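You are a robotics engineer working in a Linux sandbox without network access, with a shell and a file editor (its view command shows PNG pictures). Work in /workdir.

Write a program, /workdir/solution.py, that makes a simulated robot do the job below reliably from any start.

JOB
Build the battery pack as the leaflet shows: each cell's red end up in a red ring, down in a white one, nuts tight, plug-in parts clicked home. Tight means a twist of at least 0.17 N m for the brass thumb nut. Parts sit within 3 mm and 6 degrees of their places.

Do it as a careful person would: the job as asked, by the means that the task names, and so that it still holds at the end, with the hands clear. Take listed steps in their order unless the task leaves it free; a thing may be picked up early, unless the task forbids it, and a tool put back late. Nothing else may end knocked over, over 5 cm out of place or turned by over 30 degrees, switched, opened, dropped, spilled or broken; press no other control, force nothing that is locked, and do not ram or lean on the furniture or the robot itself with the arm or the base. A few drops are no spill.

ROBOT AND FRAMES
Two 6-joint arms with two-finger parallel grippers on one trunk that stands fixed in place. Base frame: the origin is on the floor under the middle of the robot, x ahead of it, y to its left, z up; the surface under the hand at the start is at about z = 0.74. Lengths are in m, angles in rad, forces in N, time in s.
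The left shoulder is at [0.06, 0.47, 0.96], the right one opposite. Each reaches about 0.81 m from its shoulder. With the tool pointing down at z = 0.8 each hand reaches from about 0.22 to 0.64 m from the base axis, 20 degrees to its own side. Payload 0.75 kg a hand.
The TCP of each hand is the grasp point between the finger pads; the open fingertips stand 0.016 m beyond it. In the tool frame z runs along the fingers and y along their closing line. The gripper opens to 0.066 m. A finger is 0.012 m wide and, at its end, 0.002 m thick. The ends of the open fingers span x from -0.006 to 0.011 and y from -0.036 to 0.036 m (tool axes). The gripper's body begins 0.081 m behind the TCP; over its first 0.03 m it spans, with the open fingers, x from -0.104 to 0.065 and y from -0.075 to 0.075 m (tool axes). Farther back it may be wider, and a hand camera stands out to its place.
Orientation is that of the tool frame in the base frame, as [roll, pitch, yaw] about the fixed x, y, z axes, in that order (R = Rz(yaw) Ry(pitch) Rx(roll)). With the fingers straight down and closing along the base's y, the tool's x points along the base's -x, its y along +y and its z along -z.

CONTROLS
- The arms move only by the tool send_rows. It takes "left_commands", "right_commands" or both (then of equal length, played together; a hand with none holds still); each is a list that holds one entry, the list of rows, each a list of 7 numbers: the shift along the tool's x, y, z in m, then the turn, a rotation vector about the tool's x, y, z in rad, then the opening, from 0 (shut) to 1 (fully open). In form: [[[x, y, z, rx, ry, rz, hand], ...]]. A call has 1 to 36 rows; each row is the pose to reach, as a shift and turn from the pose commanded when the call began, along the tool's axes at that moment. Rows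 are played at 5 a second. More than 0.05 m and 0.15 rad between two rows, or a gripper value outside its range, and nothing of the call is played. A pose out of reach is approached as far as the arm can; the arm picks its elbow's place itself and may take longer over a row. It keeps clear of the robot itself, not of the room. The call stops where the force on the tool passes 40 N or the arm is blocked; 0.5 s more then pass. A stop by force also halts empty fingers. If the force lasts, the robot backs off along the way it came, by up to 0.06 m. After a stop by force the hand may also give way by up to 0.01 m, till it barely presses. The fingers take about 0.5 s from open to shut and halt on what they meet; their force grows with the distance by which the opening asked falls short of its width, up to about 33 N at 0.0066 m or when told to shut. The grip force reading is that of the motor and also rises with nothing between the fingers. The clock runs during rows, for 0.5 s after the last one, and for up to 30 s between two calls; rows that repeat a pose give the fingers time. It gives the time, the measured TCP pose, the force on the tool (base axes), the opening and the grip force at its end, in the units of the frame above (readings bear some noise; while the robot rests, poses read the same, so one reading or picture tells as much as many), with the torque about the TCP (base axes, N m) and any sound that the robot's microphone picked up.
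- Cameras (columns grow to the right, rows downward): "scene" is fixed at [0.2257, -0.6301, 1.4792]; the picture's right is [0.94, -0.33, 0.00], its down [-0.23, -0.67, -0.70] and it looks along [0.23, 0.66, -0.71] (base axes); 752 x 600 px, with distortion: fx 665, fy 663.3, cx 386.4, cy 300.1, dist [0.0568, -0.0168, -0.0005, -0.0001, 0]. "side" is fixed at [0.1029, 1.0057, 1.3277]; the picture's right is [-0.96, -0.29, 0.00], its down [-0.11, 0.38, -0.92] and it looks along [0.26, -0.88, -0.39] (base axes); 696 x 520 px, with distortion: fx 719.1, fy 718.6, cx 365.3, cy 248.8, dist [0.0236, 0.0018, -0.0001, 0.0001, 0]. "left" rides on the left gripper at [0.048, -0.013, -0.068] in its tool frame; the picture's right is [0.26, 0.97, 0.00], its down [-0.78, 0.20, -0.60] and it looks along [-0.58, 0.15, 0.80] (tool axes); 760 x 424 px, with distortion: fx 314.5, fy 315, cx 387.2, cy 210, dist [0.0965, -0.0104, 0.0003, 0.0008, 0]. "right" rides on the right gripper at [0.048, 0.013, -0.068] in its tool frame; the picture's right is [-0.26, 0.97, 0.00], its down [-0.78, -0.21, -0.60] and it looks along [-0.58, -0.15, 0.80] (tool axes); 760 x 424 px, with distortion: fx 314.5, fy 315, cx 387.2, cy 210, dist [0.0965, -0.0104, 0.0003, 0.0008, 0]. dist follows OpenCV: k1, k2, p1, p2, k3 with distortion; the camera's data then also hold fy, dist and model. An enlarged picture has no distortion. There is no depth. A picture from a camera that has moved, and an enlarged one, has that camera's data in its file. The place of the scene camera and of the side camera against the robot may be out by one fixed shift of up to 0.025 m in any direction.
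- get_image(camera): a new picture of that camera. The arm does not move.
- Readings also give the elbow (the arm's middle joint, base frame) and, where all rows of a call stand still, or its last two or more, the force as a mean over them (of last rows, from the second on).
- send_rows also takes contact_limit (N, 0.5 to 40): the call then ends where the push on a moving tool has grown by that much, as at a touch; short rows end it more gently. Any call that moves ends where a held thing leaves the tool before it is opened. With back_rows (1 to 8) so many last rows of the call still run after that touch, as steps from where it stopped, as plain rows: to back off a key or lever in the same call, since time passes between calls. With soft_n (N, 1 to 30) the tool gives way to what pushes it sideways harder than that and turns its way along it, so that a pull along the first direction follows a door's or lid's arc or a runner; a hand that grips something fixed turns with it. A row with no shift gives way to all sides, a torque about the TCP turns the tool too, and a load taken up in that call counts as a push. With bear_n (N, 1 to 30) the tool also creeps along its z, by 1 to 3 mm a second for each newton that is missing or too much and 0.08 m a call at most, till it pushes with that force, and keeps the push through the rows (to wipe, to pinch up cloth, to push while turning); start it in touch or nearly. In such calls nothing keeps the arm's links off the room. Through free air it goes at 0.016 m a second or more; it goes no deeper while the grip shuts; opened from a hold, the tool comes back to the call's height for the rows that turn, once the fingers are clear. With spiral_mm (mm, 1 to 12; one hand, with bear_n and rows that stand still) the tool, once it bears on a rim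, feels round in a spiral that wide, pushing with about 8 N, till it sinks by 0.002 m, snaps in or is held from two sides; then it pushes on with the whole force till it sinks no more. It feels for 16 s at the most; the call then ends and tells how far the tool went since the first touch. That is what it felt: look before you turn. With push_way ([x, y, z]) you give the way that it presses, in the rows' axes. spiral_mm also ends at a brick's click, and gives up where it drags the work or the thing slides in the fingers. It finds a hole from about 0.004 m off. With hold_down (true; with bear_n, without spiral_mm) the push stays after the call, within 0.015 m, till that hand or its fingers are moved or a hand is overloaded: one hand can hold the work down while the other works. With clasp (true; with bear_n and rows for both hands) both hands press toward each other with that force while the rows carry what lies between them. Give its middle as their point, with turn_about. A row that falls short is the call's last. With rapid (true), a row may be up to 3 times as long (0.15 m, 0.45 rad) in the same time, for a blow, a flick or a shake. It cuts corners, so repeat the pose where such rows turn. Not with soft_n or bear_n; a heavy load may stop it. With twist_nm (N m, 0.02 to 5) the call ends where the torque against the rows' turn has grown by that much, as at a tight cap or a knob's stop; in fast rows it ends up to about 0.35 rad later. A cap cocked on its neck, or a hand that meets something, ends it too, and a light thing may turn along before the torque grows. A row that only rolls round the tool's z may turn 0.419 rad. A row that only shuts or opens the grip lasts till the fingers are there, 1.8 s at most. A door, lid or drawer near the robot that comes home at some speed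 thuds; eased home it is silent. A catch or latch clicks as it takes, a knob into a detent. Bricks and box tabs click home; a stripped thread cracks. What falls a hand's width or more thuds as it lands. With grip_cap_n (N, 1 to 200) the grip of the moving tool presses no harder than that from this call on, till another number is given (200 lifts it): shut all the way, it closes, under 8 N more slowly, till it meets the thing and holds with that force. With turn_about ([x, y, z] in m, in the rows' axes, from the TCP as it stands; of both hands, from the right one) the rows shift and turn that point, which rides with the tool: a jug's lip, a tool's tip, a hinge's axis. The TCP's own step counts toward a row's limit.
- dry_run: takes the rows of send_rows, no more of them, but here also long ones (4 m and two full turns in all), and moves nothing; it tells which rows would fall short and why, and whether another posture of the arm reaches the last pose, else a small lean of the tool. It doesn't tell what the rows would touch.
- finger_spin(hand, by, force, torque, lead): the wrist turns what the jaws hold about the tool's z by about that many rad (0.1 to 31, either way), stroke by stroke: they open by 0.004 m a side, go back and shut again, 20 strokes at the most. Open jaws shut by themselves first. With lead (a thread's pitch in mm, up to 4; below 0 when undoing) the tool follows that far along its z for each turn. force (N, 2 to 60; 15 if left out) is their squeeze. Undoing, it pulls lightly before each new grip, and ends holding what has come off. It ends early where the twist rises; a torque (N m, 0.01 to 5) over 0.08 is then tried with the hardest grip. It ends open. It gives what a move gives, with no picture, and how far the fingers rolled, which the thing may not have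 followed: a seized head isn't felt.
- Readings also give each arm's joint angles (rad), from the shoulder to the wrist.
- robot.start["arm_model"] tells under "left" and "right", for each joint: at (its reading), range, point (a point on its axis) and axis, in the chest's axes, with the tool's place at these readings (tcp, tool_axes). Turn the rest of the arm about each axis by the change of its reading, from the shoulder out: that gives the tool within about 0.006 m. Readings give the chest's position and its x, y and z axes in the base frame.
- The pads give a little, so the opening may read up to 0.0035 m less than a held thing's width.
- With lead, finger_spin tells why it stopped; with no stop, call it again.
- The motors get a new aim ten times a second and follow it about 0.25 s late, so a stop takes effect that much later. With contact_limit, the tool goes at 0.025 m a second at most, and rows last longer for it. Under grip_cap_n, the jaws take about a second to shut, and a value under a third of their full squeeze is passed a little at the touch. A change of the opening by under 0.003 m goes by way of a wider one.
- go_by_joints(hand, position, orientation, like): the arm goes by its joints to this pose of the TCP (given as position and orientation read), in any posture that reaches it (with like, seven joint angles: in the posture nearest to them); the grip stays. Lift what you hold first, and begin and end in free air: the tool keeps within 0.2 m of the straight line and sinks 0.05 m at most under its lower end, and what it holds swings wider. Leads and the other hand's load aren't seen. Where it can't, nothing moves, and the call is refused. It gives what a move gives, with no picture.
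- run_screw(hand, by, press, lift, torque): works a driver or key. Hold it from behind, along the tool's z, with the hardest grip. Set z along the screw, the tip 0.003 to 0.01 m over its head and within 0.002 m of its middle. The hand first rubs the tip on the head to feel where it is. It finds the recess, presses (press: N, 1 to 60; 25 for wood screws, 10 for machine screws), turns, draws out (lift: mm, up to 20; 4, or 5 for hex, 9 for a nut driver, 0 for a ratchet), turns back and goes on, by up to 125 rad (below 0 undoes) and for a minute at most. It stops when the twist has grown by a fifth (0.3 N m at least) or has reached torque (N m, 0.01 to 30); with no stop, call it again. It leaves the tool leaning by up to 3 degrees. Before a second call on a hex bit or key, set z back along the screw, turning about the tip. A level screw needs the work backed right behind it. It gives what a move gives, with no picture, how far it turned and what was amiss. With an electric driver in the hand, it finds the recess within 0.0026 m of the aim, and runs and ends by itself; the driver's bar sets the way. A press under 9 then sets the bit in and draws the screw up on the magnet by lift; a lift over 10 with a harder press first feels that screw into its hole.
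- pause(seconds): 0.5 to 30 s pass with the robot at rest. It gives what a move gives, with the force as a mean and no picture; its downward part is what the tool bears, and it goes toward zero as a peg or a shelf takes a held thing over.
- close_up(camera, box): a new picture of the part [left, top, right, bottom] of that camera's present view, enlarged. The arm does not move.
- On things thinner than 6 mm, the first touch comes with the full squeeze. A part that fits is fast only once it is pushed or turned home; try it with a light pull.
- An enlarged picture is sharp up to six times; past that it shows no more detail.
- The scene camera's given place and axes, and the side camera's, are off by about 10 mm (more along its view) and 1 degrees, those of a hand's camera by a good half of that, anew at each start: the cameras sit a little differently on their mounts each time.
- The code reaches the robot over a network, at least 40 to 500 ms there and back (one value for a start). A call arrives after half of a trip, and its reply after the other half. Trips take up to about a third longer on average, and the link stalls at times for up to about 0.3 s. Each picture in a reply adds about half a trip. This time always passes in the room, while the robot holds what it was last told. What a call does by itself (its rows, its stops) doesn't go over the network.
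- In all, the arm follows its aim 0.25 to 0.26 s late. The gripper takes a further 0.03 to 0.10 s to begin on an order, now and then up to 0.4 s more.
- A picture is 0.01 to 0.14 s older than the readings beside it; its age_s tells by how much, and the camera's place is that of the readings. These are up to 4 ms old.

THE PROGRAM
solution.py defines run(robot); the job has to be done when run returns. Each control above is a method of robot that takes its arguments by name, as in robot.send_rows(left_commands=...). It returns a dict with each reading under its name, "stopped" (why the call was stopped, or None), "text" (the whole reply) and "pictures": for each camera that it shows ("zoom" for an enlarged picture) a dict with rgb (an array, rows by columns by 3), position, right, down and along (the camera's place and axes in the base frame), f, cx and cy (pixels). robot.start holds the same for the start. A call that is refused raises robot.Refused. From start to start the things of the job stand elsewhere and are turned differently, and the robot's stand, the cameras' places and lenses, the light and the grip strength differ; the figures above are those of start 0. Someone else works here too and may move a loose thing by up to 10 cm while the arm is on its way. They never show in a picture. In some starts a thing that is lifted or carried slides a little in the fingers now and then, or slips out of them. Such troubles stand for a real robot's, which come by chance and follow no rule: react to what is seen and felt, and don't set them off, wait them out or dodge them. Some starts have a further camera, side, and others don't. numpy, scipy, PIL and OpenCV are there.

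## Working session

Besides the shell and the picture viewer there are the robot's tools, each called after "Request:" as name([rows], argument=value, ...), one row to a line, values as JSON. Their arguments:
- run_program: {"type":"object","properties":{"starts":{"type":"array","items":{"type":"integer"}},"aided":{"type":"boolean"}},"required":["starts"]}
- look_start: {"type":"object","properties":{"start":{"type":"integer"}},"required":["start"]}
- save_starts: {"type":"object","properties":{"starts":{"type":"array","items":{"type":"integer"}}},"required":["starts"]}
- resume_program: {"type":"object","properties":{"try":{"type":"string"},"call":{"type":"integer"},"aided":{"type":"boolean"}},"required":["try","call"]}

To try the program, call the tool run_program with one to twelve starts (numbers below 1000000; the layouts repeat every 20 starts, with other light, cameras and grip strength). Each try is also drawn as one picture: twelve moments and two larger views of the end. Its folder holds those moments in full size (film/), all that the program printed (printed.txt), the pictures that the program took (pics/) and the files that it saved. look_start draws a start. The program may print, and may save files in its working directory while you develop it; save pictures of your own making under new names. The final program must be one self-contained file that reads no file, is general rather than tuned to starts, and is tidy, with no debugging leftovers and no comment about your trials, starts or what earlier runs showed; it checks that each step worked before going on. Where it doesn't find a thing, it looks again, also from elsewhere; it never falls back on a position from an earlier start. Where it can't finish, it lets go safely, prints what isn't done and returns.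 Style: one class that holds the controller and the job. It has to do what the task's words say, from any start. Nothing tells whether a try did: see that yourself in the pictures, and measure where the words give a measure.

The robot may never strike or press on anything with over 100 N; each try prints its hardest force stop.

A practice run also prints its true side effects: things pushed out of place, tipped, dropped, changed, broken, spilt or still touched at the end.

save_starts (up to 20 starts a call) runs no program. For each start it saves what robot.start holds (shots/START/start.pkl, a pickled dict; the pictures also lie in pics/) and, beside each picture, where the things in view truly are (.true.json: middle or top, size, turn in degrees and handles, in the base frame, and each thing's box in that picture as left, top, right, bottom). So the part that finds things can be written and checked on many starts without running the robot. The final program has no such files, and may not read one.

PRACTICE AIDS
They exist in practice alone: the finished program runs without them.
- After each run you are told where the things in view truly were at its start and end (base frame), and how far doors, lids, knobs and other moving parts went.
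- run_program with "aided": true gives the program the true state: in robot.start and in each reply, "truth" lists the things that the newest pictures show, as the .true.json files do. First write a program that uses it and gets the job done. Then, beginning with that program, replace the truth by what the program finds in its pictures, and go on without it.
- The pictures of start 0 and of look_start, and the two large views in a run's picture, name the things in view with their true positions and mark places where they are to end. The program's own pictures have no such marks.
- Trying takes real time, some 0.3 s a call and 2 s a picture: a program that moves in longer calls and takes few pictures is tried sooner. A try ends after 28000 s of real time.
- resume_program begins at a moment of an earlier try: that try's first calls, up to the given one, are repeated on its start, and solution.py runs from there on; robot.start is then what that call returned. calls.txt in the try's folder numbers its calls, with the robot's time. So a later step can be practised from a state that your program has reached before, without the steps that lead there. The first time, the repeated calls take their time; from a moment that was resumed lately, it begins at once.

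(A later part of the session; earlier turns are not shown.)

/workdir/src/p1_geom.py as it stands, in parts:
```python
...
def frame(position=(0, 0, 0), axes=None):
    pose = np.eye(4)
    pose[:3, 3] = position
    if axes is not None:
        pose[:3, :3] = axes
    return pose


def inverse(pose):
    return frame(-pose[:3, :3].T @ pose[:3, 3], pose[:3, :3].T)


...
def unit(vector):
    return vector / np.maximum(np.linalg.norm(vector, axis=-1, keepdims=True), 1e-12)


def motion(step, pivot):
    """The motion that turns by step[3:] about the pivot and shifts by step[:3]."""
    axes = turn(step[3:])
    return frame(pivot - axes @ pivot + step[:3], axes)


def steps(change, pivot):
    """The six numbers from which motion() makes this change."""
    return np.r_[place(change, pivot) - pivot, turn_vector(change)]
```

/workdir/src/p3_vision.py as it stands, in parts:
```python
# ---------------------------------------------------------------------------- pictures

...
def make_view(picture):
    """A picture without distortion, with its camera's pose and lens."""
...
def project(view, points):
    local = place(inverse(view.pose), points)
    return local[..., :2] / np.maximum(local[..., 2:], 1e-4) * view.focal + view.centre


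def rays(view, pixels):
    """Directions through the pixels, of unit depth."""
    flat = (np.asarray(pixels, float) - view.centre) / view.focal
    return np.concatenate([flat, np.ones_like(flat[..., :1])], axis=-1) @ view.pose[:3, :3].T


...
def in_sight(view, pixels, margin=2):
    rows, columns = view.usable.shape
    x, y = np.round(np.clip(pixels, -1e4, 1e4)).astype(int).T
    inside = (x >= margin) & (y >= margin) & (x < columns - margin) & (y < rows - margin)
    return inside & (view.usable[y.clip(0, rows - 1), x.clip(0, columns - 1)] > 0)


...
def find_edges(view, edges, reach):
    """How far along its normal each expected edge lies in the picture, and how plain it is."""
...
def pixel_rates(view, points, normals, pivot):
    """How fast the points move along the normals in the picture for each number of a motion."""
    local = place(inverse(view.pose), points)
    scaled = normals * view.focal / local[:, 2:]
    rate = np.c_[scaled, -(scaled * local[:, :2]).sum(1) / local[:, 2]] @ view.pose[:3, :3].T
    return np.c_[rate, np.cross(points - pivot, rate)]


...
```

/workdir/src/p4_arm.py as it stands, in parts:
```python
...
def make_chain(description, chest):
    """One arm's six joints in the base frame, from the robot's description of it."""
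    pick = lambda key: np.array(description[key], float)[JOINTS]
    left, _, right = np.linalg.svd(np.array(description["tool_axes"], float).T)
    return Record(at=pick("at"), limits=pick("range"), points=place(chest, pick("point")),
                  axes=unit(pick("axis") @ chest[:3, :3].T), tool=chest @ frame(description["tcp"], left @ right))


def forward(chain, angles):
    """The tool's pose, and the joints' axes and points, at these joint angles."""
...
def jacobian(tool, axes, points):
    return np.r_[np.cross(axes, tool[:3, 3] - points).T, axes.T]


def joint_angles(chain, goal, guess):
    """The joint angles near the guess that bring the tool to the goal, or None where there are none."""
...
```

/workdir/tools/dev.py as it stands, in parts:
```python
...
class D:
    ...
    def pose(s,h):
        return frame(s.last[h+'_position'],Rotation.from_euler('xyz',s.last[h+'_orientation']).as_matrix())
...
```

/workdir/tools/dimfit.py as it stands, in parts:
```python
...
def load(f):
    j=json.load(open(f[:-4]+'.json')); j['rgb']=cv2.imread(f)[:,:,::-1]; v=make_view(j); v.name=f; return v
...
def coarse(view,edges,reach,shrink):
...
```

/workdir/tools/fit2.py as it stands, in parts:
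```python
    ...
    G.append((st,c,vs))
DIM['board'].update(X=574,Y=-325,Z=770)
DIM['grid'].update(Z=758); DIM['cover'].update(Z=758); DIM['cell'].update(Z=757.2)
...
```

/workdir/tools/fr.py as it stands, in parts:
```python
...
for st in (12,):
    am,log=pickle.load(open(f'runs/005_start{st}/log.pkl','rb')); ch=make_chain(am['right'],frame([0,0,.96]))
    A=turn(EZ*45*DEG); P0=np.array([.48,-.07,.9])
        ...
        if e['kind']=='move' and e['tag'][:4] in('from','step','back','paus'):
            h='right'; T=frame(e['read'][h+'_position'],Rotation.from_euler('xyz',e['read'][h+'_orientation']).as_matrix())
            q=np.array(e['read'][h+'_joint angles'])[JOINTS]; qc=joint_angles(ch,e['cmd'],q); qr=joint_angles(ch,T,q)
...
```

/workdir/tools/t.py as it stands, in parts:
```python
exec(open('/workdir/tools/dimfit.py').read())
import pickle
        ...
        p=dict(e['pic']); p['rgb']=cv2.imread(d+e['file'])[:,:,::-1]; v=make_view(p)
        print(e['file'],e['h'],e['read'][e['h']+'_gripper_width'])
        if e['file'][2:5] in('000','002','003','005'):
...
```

View /workdir/v/m.png

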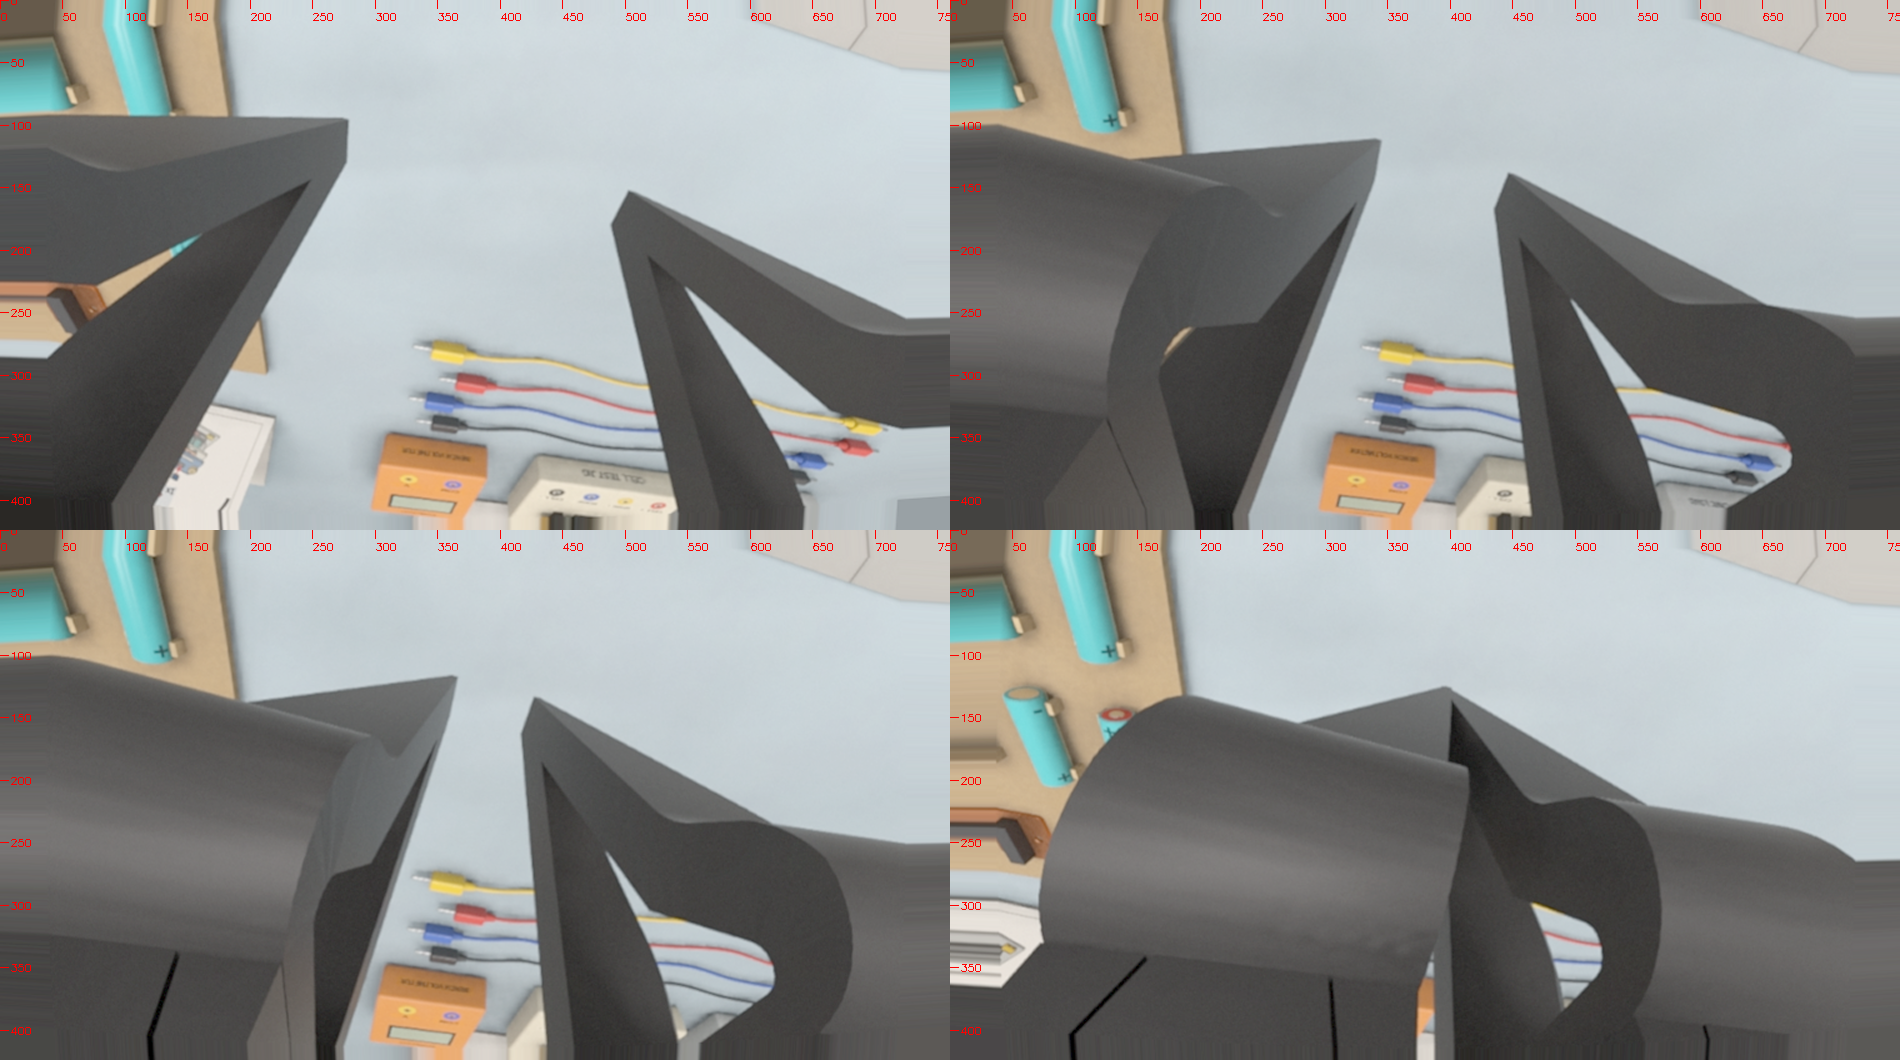

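```bash
cd /workdir; cat > tools/fing.py <<'EOF'
exec(open('/workdir/tools/dimfit.py').read())
import pickle
def segs(d,w):
    out=[]
    for s in (-1,1):
        f=lambda x,y,z: np.array([x*MM,s*(w/2+y*MM),z*MM])
        out+=[(f(d['a'],d['y'],16),f(-d['a'],d['y'],16),6,f(0,0,0)),(f(-d['a'],d['y'],16),f(-d['b'],d['y2'],-34),20,f(0,3,0)),(f(d['a'],d['t'],16),f(d['c'],d['d'],-14),14,f(0,0,0))]
    return out
def pts(d,w):
    P=[];W=[];I=[]
    for a,b,n,i in segs(d,w):
        t=(np.arange(n)+1)/(n+1); P.append(a+np.outer(t,b-a)); W.append(np.tile(unit(b-a),(n,1))); I.append(np.tile(i,(n,1)))
    return np.concatenate(P),np.concatenate(W),np.concatenate(I)
def edges(v,d,w):
    P,W,I=pts(d,w); px=project(v,P); n=unit(project(v,P+1e-4*W)-px)[:,::-1]*(1,-1)
    n*=np.sign(((px-project(v,I))*n).sum(1))[:,None]
    k=in_sight(v,px)
    return Record(points=P[k],pixels=px[k],normals=n[k],change=np.tile([90.,10,10],(k.sum(),1)),index=np.flatnonzero(k))
G=[]
def rd(r,h): return frame(r[h+'_position'],Rotation.from_euler('xyz',r[h+'_orientation']).as_matrix())
for st in (12,1,8):
    dd=f'runs/005_start{st}/'; am,log=pickle.load(open(dd+'log.pkl','rb'))
    for h in ('left','right'):
        vs=[]
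        for e in log:
            if e['kind']=='img' and e['tag']=='finger' and e['h']==h and e['read'][h+'_gripper_width']>0.012:
                p=dict(e['pic']); p['rgb']=cv2.imread(dd+e['file'])[:,:,::-1]; v=make_view(p); v.pose=inverse(rd(e['read'],h))@v.pose; v.w=e['read'][h+'_gripper_width']; v.nom=v.pose.copy(); vs.append(v)
        G.append(((st,h),vs))
for st in range(20):
    s=pickle.load(open(f'shots/{st}/start.pkl','rb'))
    for h in ('left','right'):
        v=make_view(s['pictures'][h]); v.pose=inverse(rd(s,h))@v.pose; v.w=.066; v.nom=v.pose.copy(); G.append(((st,h,'s'),[v]))
print(G[0][1][0].nom*1000,G[1][1][0].nom*1000)
d=dict(a=5.5,y=0,y2=0,b=15,t=2,c=11,d=14)
piv=np.array([0,0,0.016])
for g,vs in G:
    v=vs[0]; e=edges(v,d,v.w); P=[];A=[];b=[]
    for half in (e.points[:,1]<0,e.points[:,1]>0):
        k=half&(e.points[:,2]>-0.005); ee=Record(pixels=e.pixels[k],normals=e.normals[k],change=e.change[k]); sh,sc=coarse(v,ee,60,2)
        for j in (0,1):
            n=np.zeros((k.sum(),2)); n[:,j]=1; A.append(pixel_rates(v,e.points[k],n,piv)[:,:3]); b.append(np.full(k.sum(),sh[j]))
    x=np.linalg.lstsq(np.concatenate(A),np.concatenate(b),rcond=None)[0]
    for v in vs: v.pose=frame(-x)@v.pose
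K=list(d)
for reach in (16,12,10,8,6,4,3,3,2,2):
    N=len(K)+6*len(G); A=[];b=[];W=[]; cur=np.zeros(N)
    for gi,(g,vs) in enumerate(G):
        cur[len(K)+6*gi:][:6]=steps(vs[0].nom@inverse(vs[0].pose),piv)
        for v in vs:
            e=edges(v,d,v.w); s,w=find_edges(v,e,reach); R=pixel_rates(v,e.points,e.normals,piv); J=np.zeros((len(s),N)); J[:,len(K)+6*gi:len(K)+6*gi+6]=R
            for j,a in enumerate(K):
                dd=dict(d); dd[a]+=1; J[:,j]=((pts(dd,v.w)[0][e.index]-e.points)*R[:,:3]).sum(1)
            A.append(J); b.append(s); W.append(w)
    A=np.concatenate(A); b=np.concatenate(b); W=np.concatenate(W); w=W
    pr=np.r_[np.full(len(K),1/2.**2),np.tile(1/np.array([.005]*3+[.008]*3)**2,len(G))]
    for it in range(6):
        x=np.linalg.solve(A.T@(A*w[:,None])+np.diag(pr),A.T@(w*b)-pr*cur); w=W/(1+((A@x-b)/(reach/3))**2)
    for j,a in enumerate(K): d[a]+=x[j]
    for gi,(g,vs) in enumerate(G):
        for v in vs: v.pose=inverse(motion(x[len(K)+6*gi:][:6],piv))@v.pose
    print(reach,np.median(abs(A@x-b)[W>0]),(w>.4).mean(),{a:round(float(d[a]),2) for a in d})
X=np.array([steps(vs[0].pose@inverse(vs[0].nom),vs[0].nom[:3,3])/([MM]*3+[DEG]*3) for g,vs in G])
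for (g,vs),x in list(zip(G,X))[:6]: print(g,x, X[6+2*g[0]+(g[1]=='right')])
print('mean',X[6:].mean(0),'sd',X[6:].std(0),'max',abs(X[6:]).max(0))
ims=[]
for v in G[4][1][::1]:
    im=(255*(v.rgb[:,:,::-1]/255.)**0.55).astype(np.uint8).copy(); e=edges(v,d,v.w)
    for p in e.pixels: cv2.circle(im,tuple((p*16).astype(int)),16,(0,255,0),-1,cv2.LINE_AA,4)
    for s in (-1,1):
        H=np.array([(x*MM,s*(v.w/2+y*MM),z*MM) for x,y,z in [(6,0,16),(-6,0,16),(6,2,16),(-6,2,16),(16,0,-40),(-17,0,-40),(16,22,-40),(-17,22,-40)]])
        cv2.polylines(im,[cv2.convexHull(project(v,H).astype(np.int32))],True,(0,0,255))
        a=np.linspace(0,2*np.pi,16); H=np.array([(0.016+.011*np.cos(t),s*(v.w/2+y),-0.047+.011*np.sin(t)) for t in a for y in(0,.03)])
        cv2.polylines(im,[cv2.convexHull(project(v,H).astype(np.int32))],True,(255,0,0))
    ims.append(im)
cv2.imwrite('v/m.png',np.vstack([np.hstack(ims[:2]),np.hstack(ims[2:])]))
pickle.dump([(v.rgb,v.pose,v.focal,v.centre,v.w) for v in G[4][1]],open('v/fv.pkl','wb'))
EOF
python3 tools/fing.py
```

```text
[[ 255.23 -776.38 -576.27   47.54]
 [ 966.88  205.71  151.09  -11.56]
 [   1.24 -595.75  803.17  -68.02]
 [   0.      0.      0.   1000.  ]] [[-256.56 -776.41 -575.64   47.89]
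 [ 966.53 -205.22 -153.99   12.41]
 [   1.43 -595.88  803.07  -66.53]
 [   0.      0.      0.   1000.  ]]
16 0.24454629183905358 0.870703125 {'a': 4.95, 'y': -0.05, 'y2': 4.12, 'b': 21.69, 't': 2.15, 'c': 11.04, 'd': 15.17}
12 0.17855847837490524 0.8805940981043581 {'a': 4.99, 'y': 0.04, 'y2': 5.15, 'b': 23.25, 't': 2.08, 'c': 10.95, 'd': 15.47}
10 0.15896026222680798 0.8780535470001954 {'a': 4.99, 'y': 0.04, 'y2': 5.18, 'b': 23.32, 't': 2.04, 'c': 10.91, 'd': 15.56}
8 0.14281042302571467 0.8754886630179828 {'a': 4.98, 'y': 0.04, 'y2': 5.17, 'b': 23.29, 't': 2.06, 'c': 10.88, 'd': 15.6}
6 0.13003436753064732 0.8727521501172791 {'a': 4.98, 'y': 0.05, 'y2': 5.15, 'b': 23.22, 't': 2.08, 'c': 10.87, 'd': 15.6}
4 0.11808636965401871 0.8704065676309617 {'a': 4.97, 'y': 0.06, 'y2': 5.12, 'b': 23.13, 't': 2.15, 'c': 10.91, 'd': 15.48}
3 0.11233200939869685 0.8641782294313074 {'a': 4.96, 'y': 0.07, 'y2': 5.11, 'b': 23.11, 't': 2.18, 'c': 10.94, 'd': 15.43}
3 0.11019898007078065 0.86437365643932 {'a': 4.96, 'y': 0.06, 'y2': 5.12, 'b': 23.13, 't': 2.17, 'c': 10.93, 'd': 15.42}
2 0.10575817510697208 0.8440492476060192 {'a': 4.96, 'y': 0.07, 'y2': 5.1, 'b': 23.06, 't': 2.21, 'c': 10.96, 'd': 15.38}
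2 0.10516393865300386 0.8422904045339066 {'a': 4.96, 'y': 0.07, 'y2': 5.1, 'b': 23.06, 't': 2.21, 'c': 10.96, 'd': 15.39}
(12, 'left') [-4.31 -3.48 -8.94 -0.64 -0.13 -0.28] [-4.36 -3.57 -8.63 -0.64 -0.21 -0.42]
(12, 'right') [-11.35   5.68   0.58   0.41  -0.26   0.15] [-11.19   4.89   0.11   0.2   -0.14  -0.11]
(1, 'left') [-5.79 -1.29  4.57  0.08 -0.08 -0.02] [-5.84 -0.7   4.56  0.24 -0.04  0.16]
(1, 'right') [-8.86  0.24 -2.68  0.14  0.39  0.12] [-8.74 -0.52 -2.96 -0.11  0.35 -0.28]
(8, 'left') [-11.37   0.9   -3.16  -0.5    0.05  -0.03] [-11.35   1.66  -3.16  -0.33   0.03   0.11]
(8, 'right') [-5.52  8.03  2.36  0.78  0.13  0.05] [-5.38  7.36  2.04  0.55  0.03 -0.1 ]
mean [-3.8   0.   -0.91  0.09 -0.   -0.09] sd [5.68 3.61 6.19 0.37 0.23 0.29] max [17.18  9.59 15.43  0.97  0.56  0.8 ]
```

View /workdir/v/m.png

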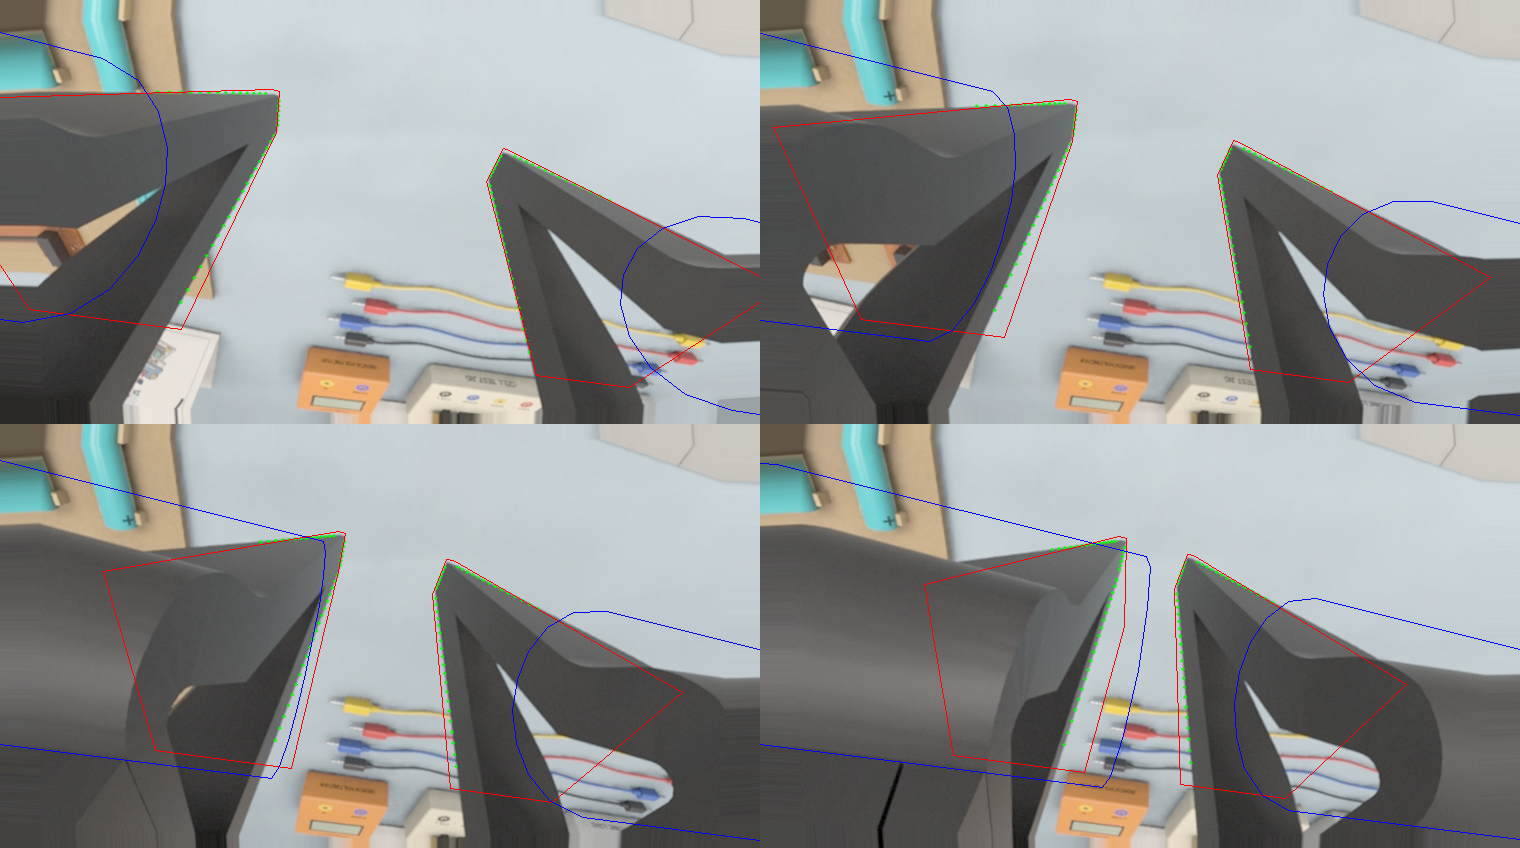

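```bash
cd /workdir; cat > tools/t.py <<'EOF'
exec(open('/workdir/tools/dimfit.py').read())
import pickle
for st in (12,1,8):
  am,log=pickle.load(open(f'runs/005_start{st}/log.pkl','rb'))
  for h in ('right','left'):
    ch=make_chain(am[h],frame([0,0,.96])); E=[];TAU=[];FK=[]
    for e in log:
        if e['kind']=='move' and e['h']==h:
            T=frame(e['read'][h+'_position'],Rotation.from_euler('xyz',e['read'][h+'_orientation']).as_matrix())
            q=np.array(e['read'][h+'_joint angles'])[JOINTS]; qc=joint_angles(ch,e['cmd'],q); qr=joint_angles(ch,T,q)
            if qc is None or qr is None or qr[2]<0.5: continue
            f=forward(ch,qr); FK.append(steps(forward(ch,q)[0]@inverse(T),T[:3,3]))
            E.append(qc-qr); TAU.append(jacobian(*f).T@np.r_[e['read'][h+'_force'],e['read'][h+'_ft_torque']])
    E=np.array(E);TAU=np.array(TAU)
    print(st,h,len(E),'kp',np.array([np.polyfit(E[:,j],TAU[:,j],1)[0] for j in range(6)]),'corr',np.array([np.corrcoef(E[:,j],TAU[:,j])[0,1] for j in range(6)]))
    print('    lead range',np.percentile(E,8,axis=0)*1e3,np.percentile(E,92,axis=0)*1e3,'tau sd',TAU.std(0),'fk',np.std(FK,axis=0)*1e3)
# bulge
V=pickle.load(open('v/fv.pkl','rb'))
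def mask(x,v):
    rgb,pose,f,c,w=v; vv=Record(pose=pose,focal=f,centre=c); m=np.zeros(rgb.shape[:2],np.uint8)
    for s in (-1,1):
        H=np.array([(a*MM,s*(w/2+y*MM),z*MM) for a,y,z in [(5,0,16),(-5,0,16),(5,2.2,16),(-5,2.2,16),(17,6,-44),(-27,6,-44),(17,29,-44),(-27,29,-44)]])
        cv2.fillConvexPoly(m,cv2.convexHull(project(vv,H).astype(np.int32)),1)
        H=np.array([((x[0]+x[2]*np.cos(t))*MM,s*(w/2+y*MM),(x[1]+x[2]*np.sin(t))*MM) for t in np.linspace(0,2*np.pi,12) for y in(x[3],x[4])])
        cv2.fillConvexPoly(m,cv2.convexHull(project(vv,H).astype(np.int32)),1)
    return m
D=[cv2.morphologyEx((v[0].max(2)<85).astype(np.uint8),cv2.MORPH_OPEN,np.ones((5,5),np.uint8)) for v in V]
def cost(x): return sum((3*((d>0)&(m==0))[60:290,40:720].sum()+((d==0)&(m>0))[60:290,40:720].sum()) for d,m in zip(D,[mask(x,v) for v in V]))
x=np.array([12,-48,10,6,30.]); c=cost(x); rng=np.random.default_rng(0)
for i in range(1200):
    y=x+rng.normal(size=5)*rng.choice([.3,1.5]); cy=cost(y)
    if cy<c: x,c=y,cy
print(x,c)
EOF
python3 tools/t.py; sed -i "s/DIM\['board'\].update(X=574,Y=-325,Z=770)/DIM['board'].update(X=572,Y=-326,Z=764,sy=7,sh=7,ay=-8,by=-8)/" tools/fit2.py; cat >> tools/bp.py <<'EOF'
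EOF
cat > tools/t2.py <<'EOF'
exec(open('/workdir/tools/dimfit.py').read())
import pickle
DIM,HP,V=pickle.load(open('v/dims.pkl','rb'))
def tri(obs):
    A=np.zeros((3,3));b=np.zeros(3)
    for (g,i),px in obs:
        v=load(V[g][2][i][0]); v.pose=V[g][2][i][1]; d=unit(rays(v,np.array(px,float))); P=np.eye(3)-np.outer(d,d); A+=P; b+=P@v.pose[:3,3]
    return np.linalg.solve(A,b)*1e3
a=lambda x,y:((0,3),(x/.88,(y-527)/.88)); b=lambda x,y:((6,3),((x-662)/.88,(y-1054)/.88))
print(tri([a(85,775),b(859,1292)]),tri([a(63,876),b(766,1338)]),tri([a(227,875),b(853,1407)]))
print(tri([a(91,825),b(806,1310)]),tri([a(203,824),b(864,1354)]),tri([a(197,856),b(838,1370)]))
EOF
python3 tools/t2.py
```

```text
12 right 86 kp [  -2.09  -26.52 -174.5    -2.08   -2.26    0.83] corr [-0.01 -0.27 -0.57 -0.08 -0.01  0.11]
    lead range [ -2.8  -22.1   -8.75  -7.5   -7.05  -8.44] [2.96 7.05 9.42 1.78 4.69 3.99] tau sd [0.3  1.03 2.05 0.09 1.44 0.04] fk [0.31 0.29 0.37 1.02 0.97 1.27]
12 left 22 kp [ -12.03   -8.43 -275.84   -1.15   77.91   -1.94] corr [-0.24 -0.16 -0.7  -0.09  0.24 -0.28]
    lead range [ -7.77 -20.94  -6.22  -4.62  -6.41 -10.41] [ 0.69  3.08  9.2  11.83  3.43  4.8 ] tau sd [0.16 0.51 2.03 0.09 1.31 0.04] fk [0.19 0.16 0.28 0.78 0.87 0.83]
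1 right 86 kp [-13.81 -22.91 -93.12  -2.31  35.49  -0.03] corr [-0.1  -0.24 -0.37 -0.07  0.13 -0.  ]
    lead range [ -2.75 -20.78 -11.77  -9.06  -5.44  -6.43] [ 3.93  5.73  9.39 -0.72  7.32  4.5 ] tau sd [0.34 0.99 1.97 0.11 1.38 0.04] fk [0.26 0.28 0.39 1.04 0.9  0.91]
1 left 22 kp [  10.66  -27.56 -109.33   -3.44   13.41   -0.08] corr [ 0.3  -0.47 -0.47 -0.29  0.07 -0.02]
    lead range [ -3.76 -22.46  -7.82 -12.95  -7.1   -7.47] [ 9.41  7.14 11.73  6.88 10.59 18.15] tau sd [0.19 0.62 1.9  0.09 1.21 0.04] fk [0.28 0.32 0.4  0.82 1.36 1.12]
8 right 86 kp [ -20.14  -17.48 -153.77    1.06   62.66    0.11] corr [-0.15 -0.16 -0.61  0.03  0.25  0.02]
    lead range [ -2.64 -20.98 -12.3   -8.37  -7.53  -4.6 ] [ 3.05  7.23  9.58 -0.2   7.95  7.33] tau sd [0.31 1.05 2.08 0.1  1.36 0.03] fk [0.28 0.24 0.39 1.02 1.12 0.86]
8 left 22 kp [ -2.39 -16.38 -31.43  -2.65  -2.23  -1.26] corr [-0.02 -0.28 -0.08 -0.14 -0.01 -0.18]
    lead range [ -4.45 -17.    -1.62 -15.16  -9.85  -4.89] [ 2.38  4.74 12.52 -0.87  1.22 14.55] tau sd [0.31 0.57 2.23 0.12 1.42 0.05] fk [0.21 0.26 0.35 1.   0.9  0.98]
[ 15.89 -53.63  10.15   6.11  29.37] 22400
[ 555.13 -352.98  761.84] [ 585.06 -352.85  761.28] [ 583.74 -308.3   758.37]
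[ 574.32 -344.79  769.85] [ 573.9  -313.92  769.23] [ 582.4  -314.29  767.83]
```

```bash
cd /workdir; ls; ls src tools runs v; cat src/p1_geom.py src/p2_models.py
```

```text
pics
runs
shots
solution.py
src
start0
tools
v
runs:
002_start13
003_start12
004_start0
004_start12
004_start13
004_start5
005_start1
005_start12
005_start8

src:
p1_geom.py
p2_models.py
p3_vision.py
p4_arm.py

tools:
bp.py
cal1.py
cal2.py
dev.py
dimfit.py
fing.py
fit1.py
fit2.py
fr.py
mont.py
t.py
t2.py

v:
all_a.png
all_b.png
cal.pkl
cal1.txt
cams.pkl
dims.pkl
fv.pkl
m.png
m2.png
from types import SimpleNamespace as Record

import cv2
import numpy as np
from scipy.spatial.transform import Rotation

MM = 0.001
DEG = np.pi / 180
EX, EY, EZ = np.eye(3)


# ---------------------------------------------------------------------------- rigid motions

def turn(vector):
    return Rotation.from_rotvec(np.asarray(vector, float)).as_matrix()


def turn_vector(matrix):
    return Rotation.from_matrix(matrix[:3, :3]).as_rotvec()


def frame(position=(0, 0, 0), axes=None):
    pose = np.eye(4)
    pose[:3, 3] = position
    if axes is not None:
        pose[:3, :3] = axes
    return pose


def inverse(pose):
    return frame(-pose[:3, :3].T @ pose[:3, 3], pose[:3, :3].T)


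def place(pose, points):
    return np.asarray(points, float) @ pose[:3, :3].T + pose[:3, 3]


def unit(vector):
    return vector / np.maximum(np.linalg.norm(vector, axis=-1, keepdims=True), 1e-12)


def motion(step, pivot):
    """The motion that turns by step[3:] about the pivot and shifts by step[:3]."""
    axes = turn(step[3:])
    return frame(pivot - axes @ pivot + step[:3], axes)


def steps(change, pivot):
    """The six numbers from which motion() makes this change."""
    return np.r_[place(change, pivot) - pivot, turn_vector(change)]
# ---------------------------------------------------------------------------- the parts

COLOURS = {
    "mat": (135, 105, 66), "black": (36, 36, 38), "red": (185, 55, 52), "white": (190, 190, 186),
    "alloy": (165, 165, 170), "steel": (140, 138, 135), "yellow": (195, 160, 40), "teal": (55, 165, 170),
    "blue": (45, 80, 155), "sky": (50, 130, 205), "brass": (200, 155, 50), "copper": (200, 112, 58),
    "green": (50, 150, 65), "board": (160, 38, 36), "grey": (88, 90, 96), "tin": (150, 135, 110),
}
PAINTS = list(COLOURS)
PAINT_COLOURS = np.array([np.multiply(COLOURS[name], shade) for name in PAINTS for shade in (1, 0.68)]) @ \
    np.array([[1 / 3, 1 / 3, 1 / 3], [1.2, -1.2, 0], [0.5, 0.5, -1]]).T


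def disc(diameter, x=0, y=0):
    return tuple(MM * np.array([x, y, diameter / 2, diameter / 2, diameter / 2]))


def oblong(length, width, x=0, y=0, corner=0):
    return tuple(MM * np.array([x, y, length / 2, width / 2, corner]))


COUNTS = None


def count(n):
    if COUNTS is None:
        return int(n)
    if COUNTS.replay:
        COUNTS.at += 1
        return COUNTS.list[COUNTS.at - 1]
    COUNTS.list.append(int(n))
    return int(n)


def rim(shape, spacing):
    """Points along a shape's rim, with its direction at each."""
    x, y, half_x, half_y, corner = shape
    if corner >= max(half_x, half_y):
        angle = np.linspace(0, 2 * np.pi, count(max(12, 2 * np.pi * corner / spacing)), endpoint=False)
        out = np.c_[np.cos(angle), np.sin(angle)]
        return out * corner + (x, y), out[:, ::-1] * (-1, 1)
    points, ways = [], []
    for way, length, width in (((1, 0), half_x, half_y), ((0, 1), half_y, half_x)):
        number = count(max(2, 2 * (length - corner) / spacing))
        along = ((np.arange(number) + 0.5) / number * 2 - 1) * (length - corner - 0.3 * MM)
        for side in (1, -1):
            points.append(np.outer(along, way) + side * width * np.array(way[::-1]) + (x, y))
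            ways.append(np.tile(way, (number, 1)))
    return np.concatenate(points), np.concatenate(ways)


def solid(paint, shape, bottom, top, holes=(), edges="rims walls holes"):
    """An upright prism; edges names those of its edges that are looked for in pictures."""
    return Record(paint=paint, shape=shape, bottom=bottom * MM, top=top * MM, holes=list(holes), edges=edges)


def model(spacing, *solids):
    """A part made of prisms, with points on its edges every so many millimetres."""
    points, ways = [], []
    for piece in solids:
        thin = piece.top - piece.bottom < 0.5 * MM
        rims = [(piece.shape, piece.top)] if "rims" in piece.edges or "top" in piece.edges else []
        rims += [(piece.shape, piece.bottom)] if "rims" in piece.edges and not thin else []
        rims += [(hole, piece.top) for hole in piece.holes if "holes" in piece.edges]
        for shape, height in rims:
            flat, way = rim(shape, spacing * MM)
            points.append(np.c_[flat, np.full(len(flat), height)])
            ways.append(np.c_[way, np.zeros(len(way))])
        piece.levels = None
        if "walls" in piece.edges and not thin:
            number = count(max(2, (piece.top - piece.bottom) / (spacing * MM)))
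            piece.levels = piece.bottom + (np.arange(number) + 0.5) / number * (piece.top - piece.bottom)
    radius = max(np.linalg.norm([abs(s.shape[0]) + s.shape[2], abs(s.shape[1]) + s.shape[3],
                                 max(abs(s.bottom), abs(s.top))]) for s in solids)
    return Record(solids=solids, points=np.concatenate(points), ways=np.concatenate(ways), radius=radius)
```

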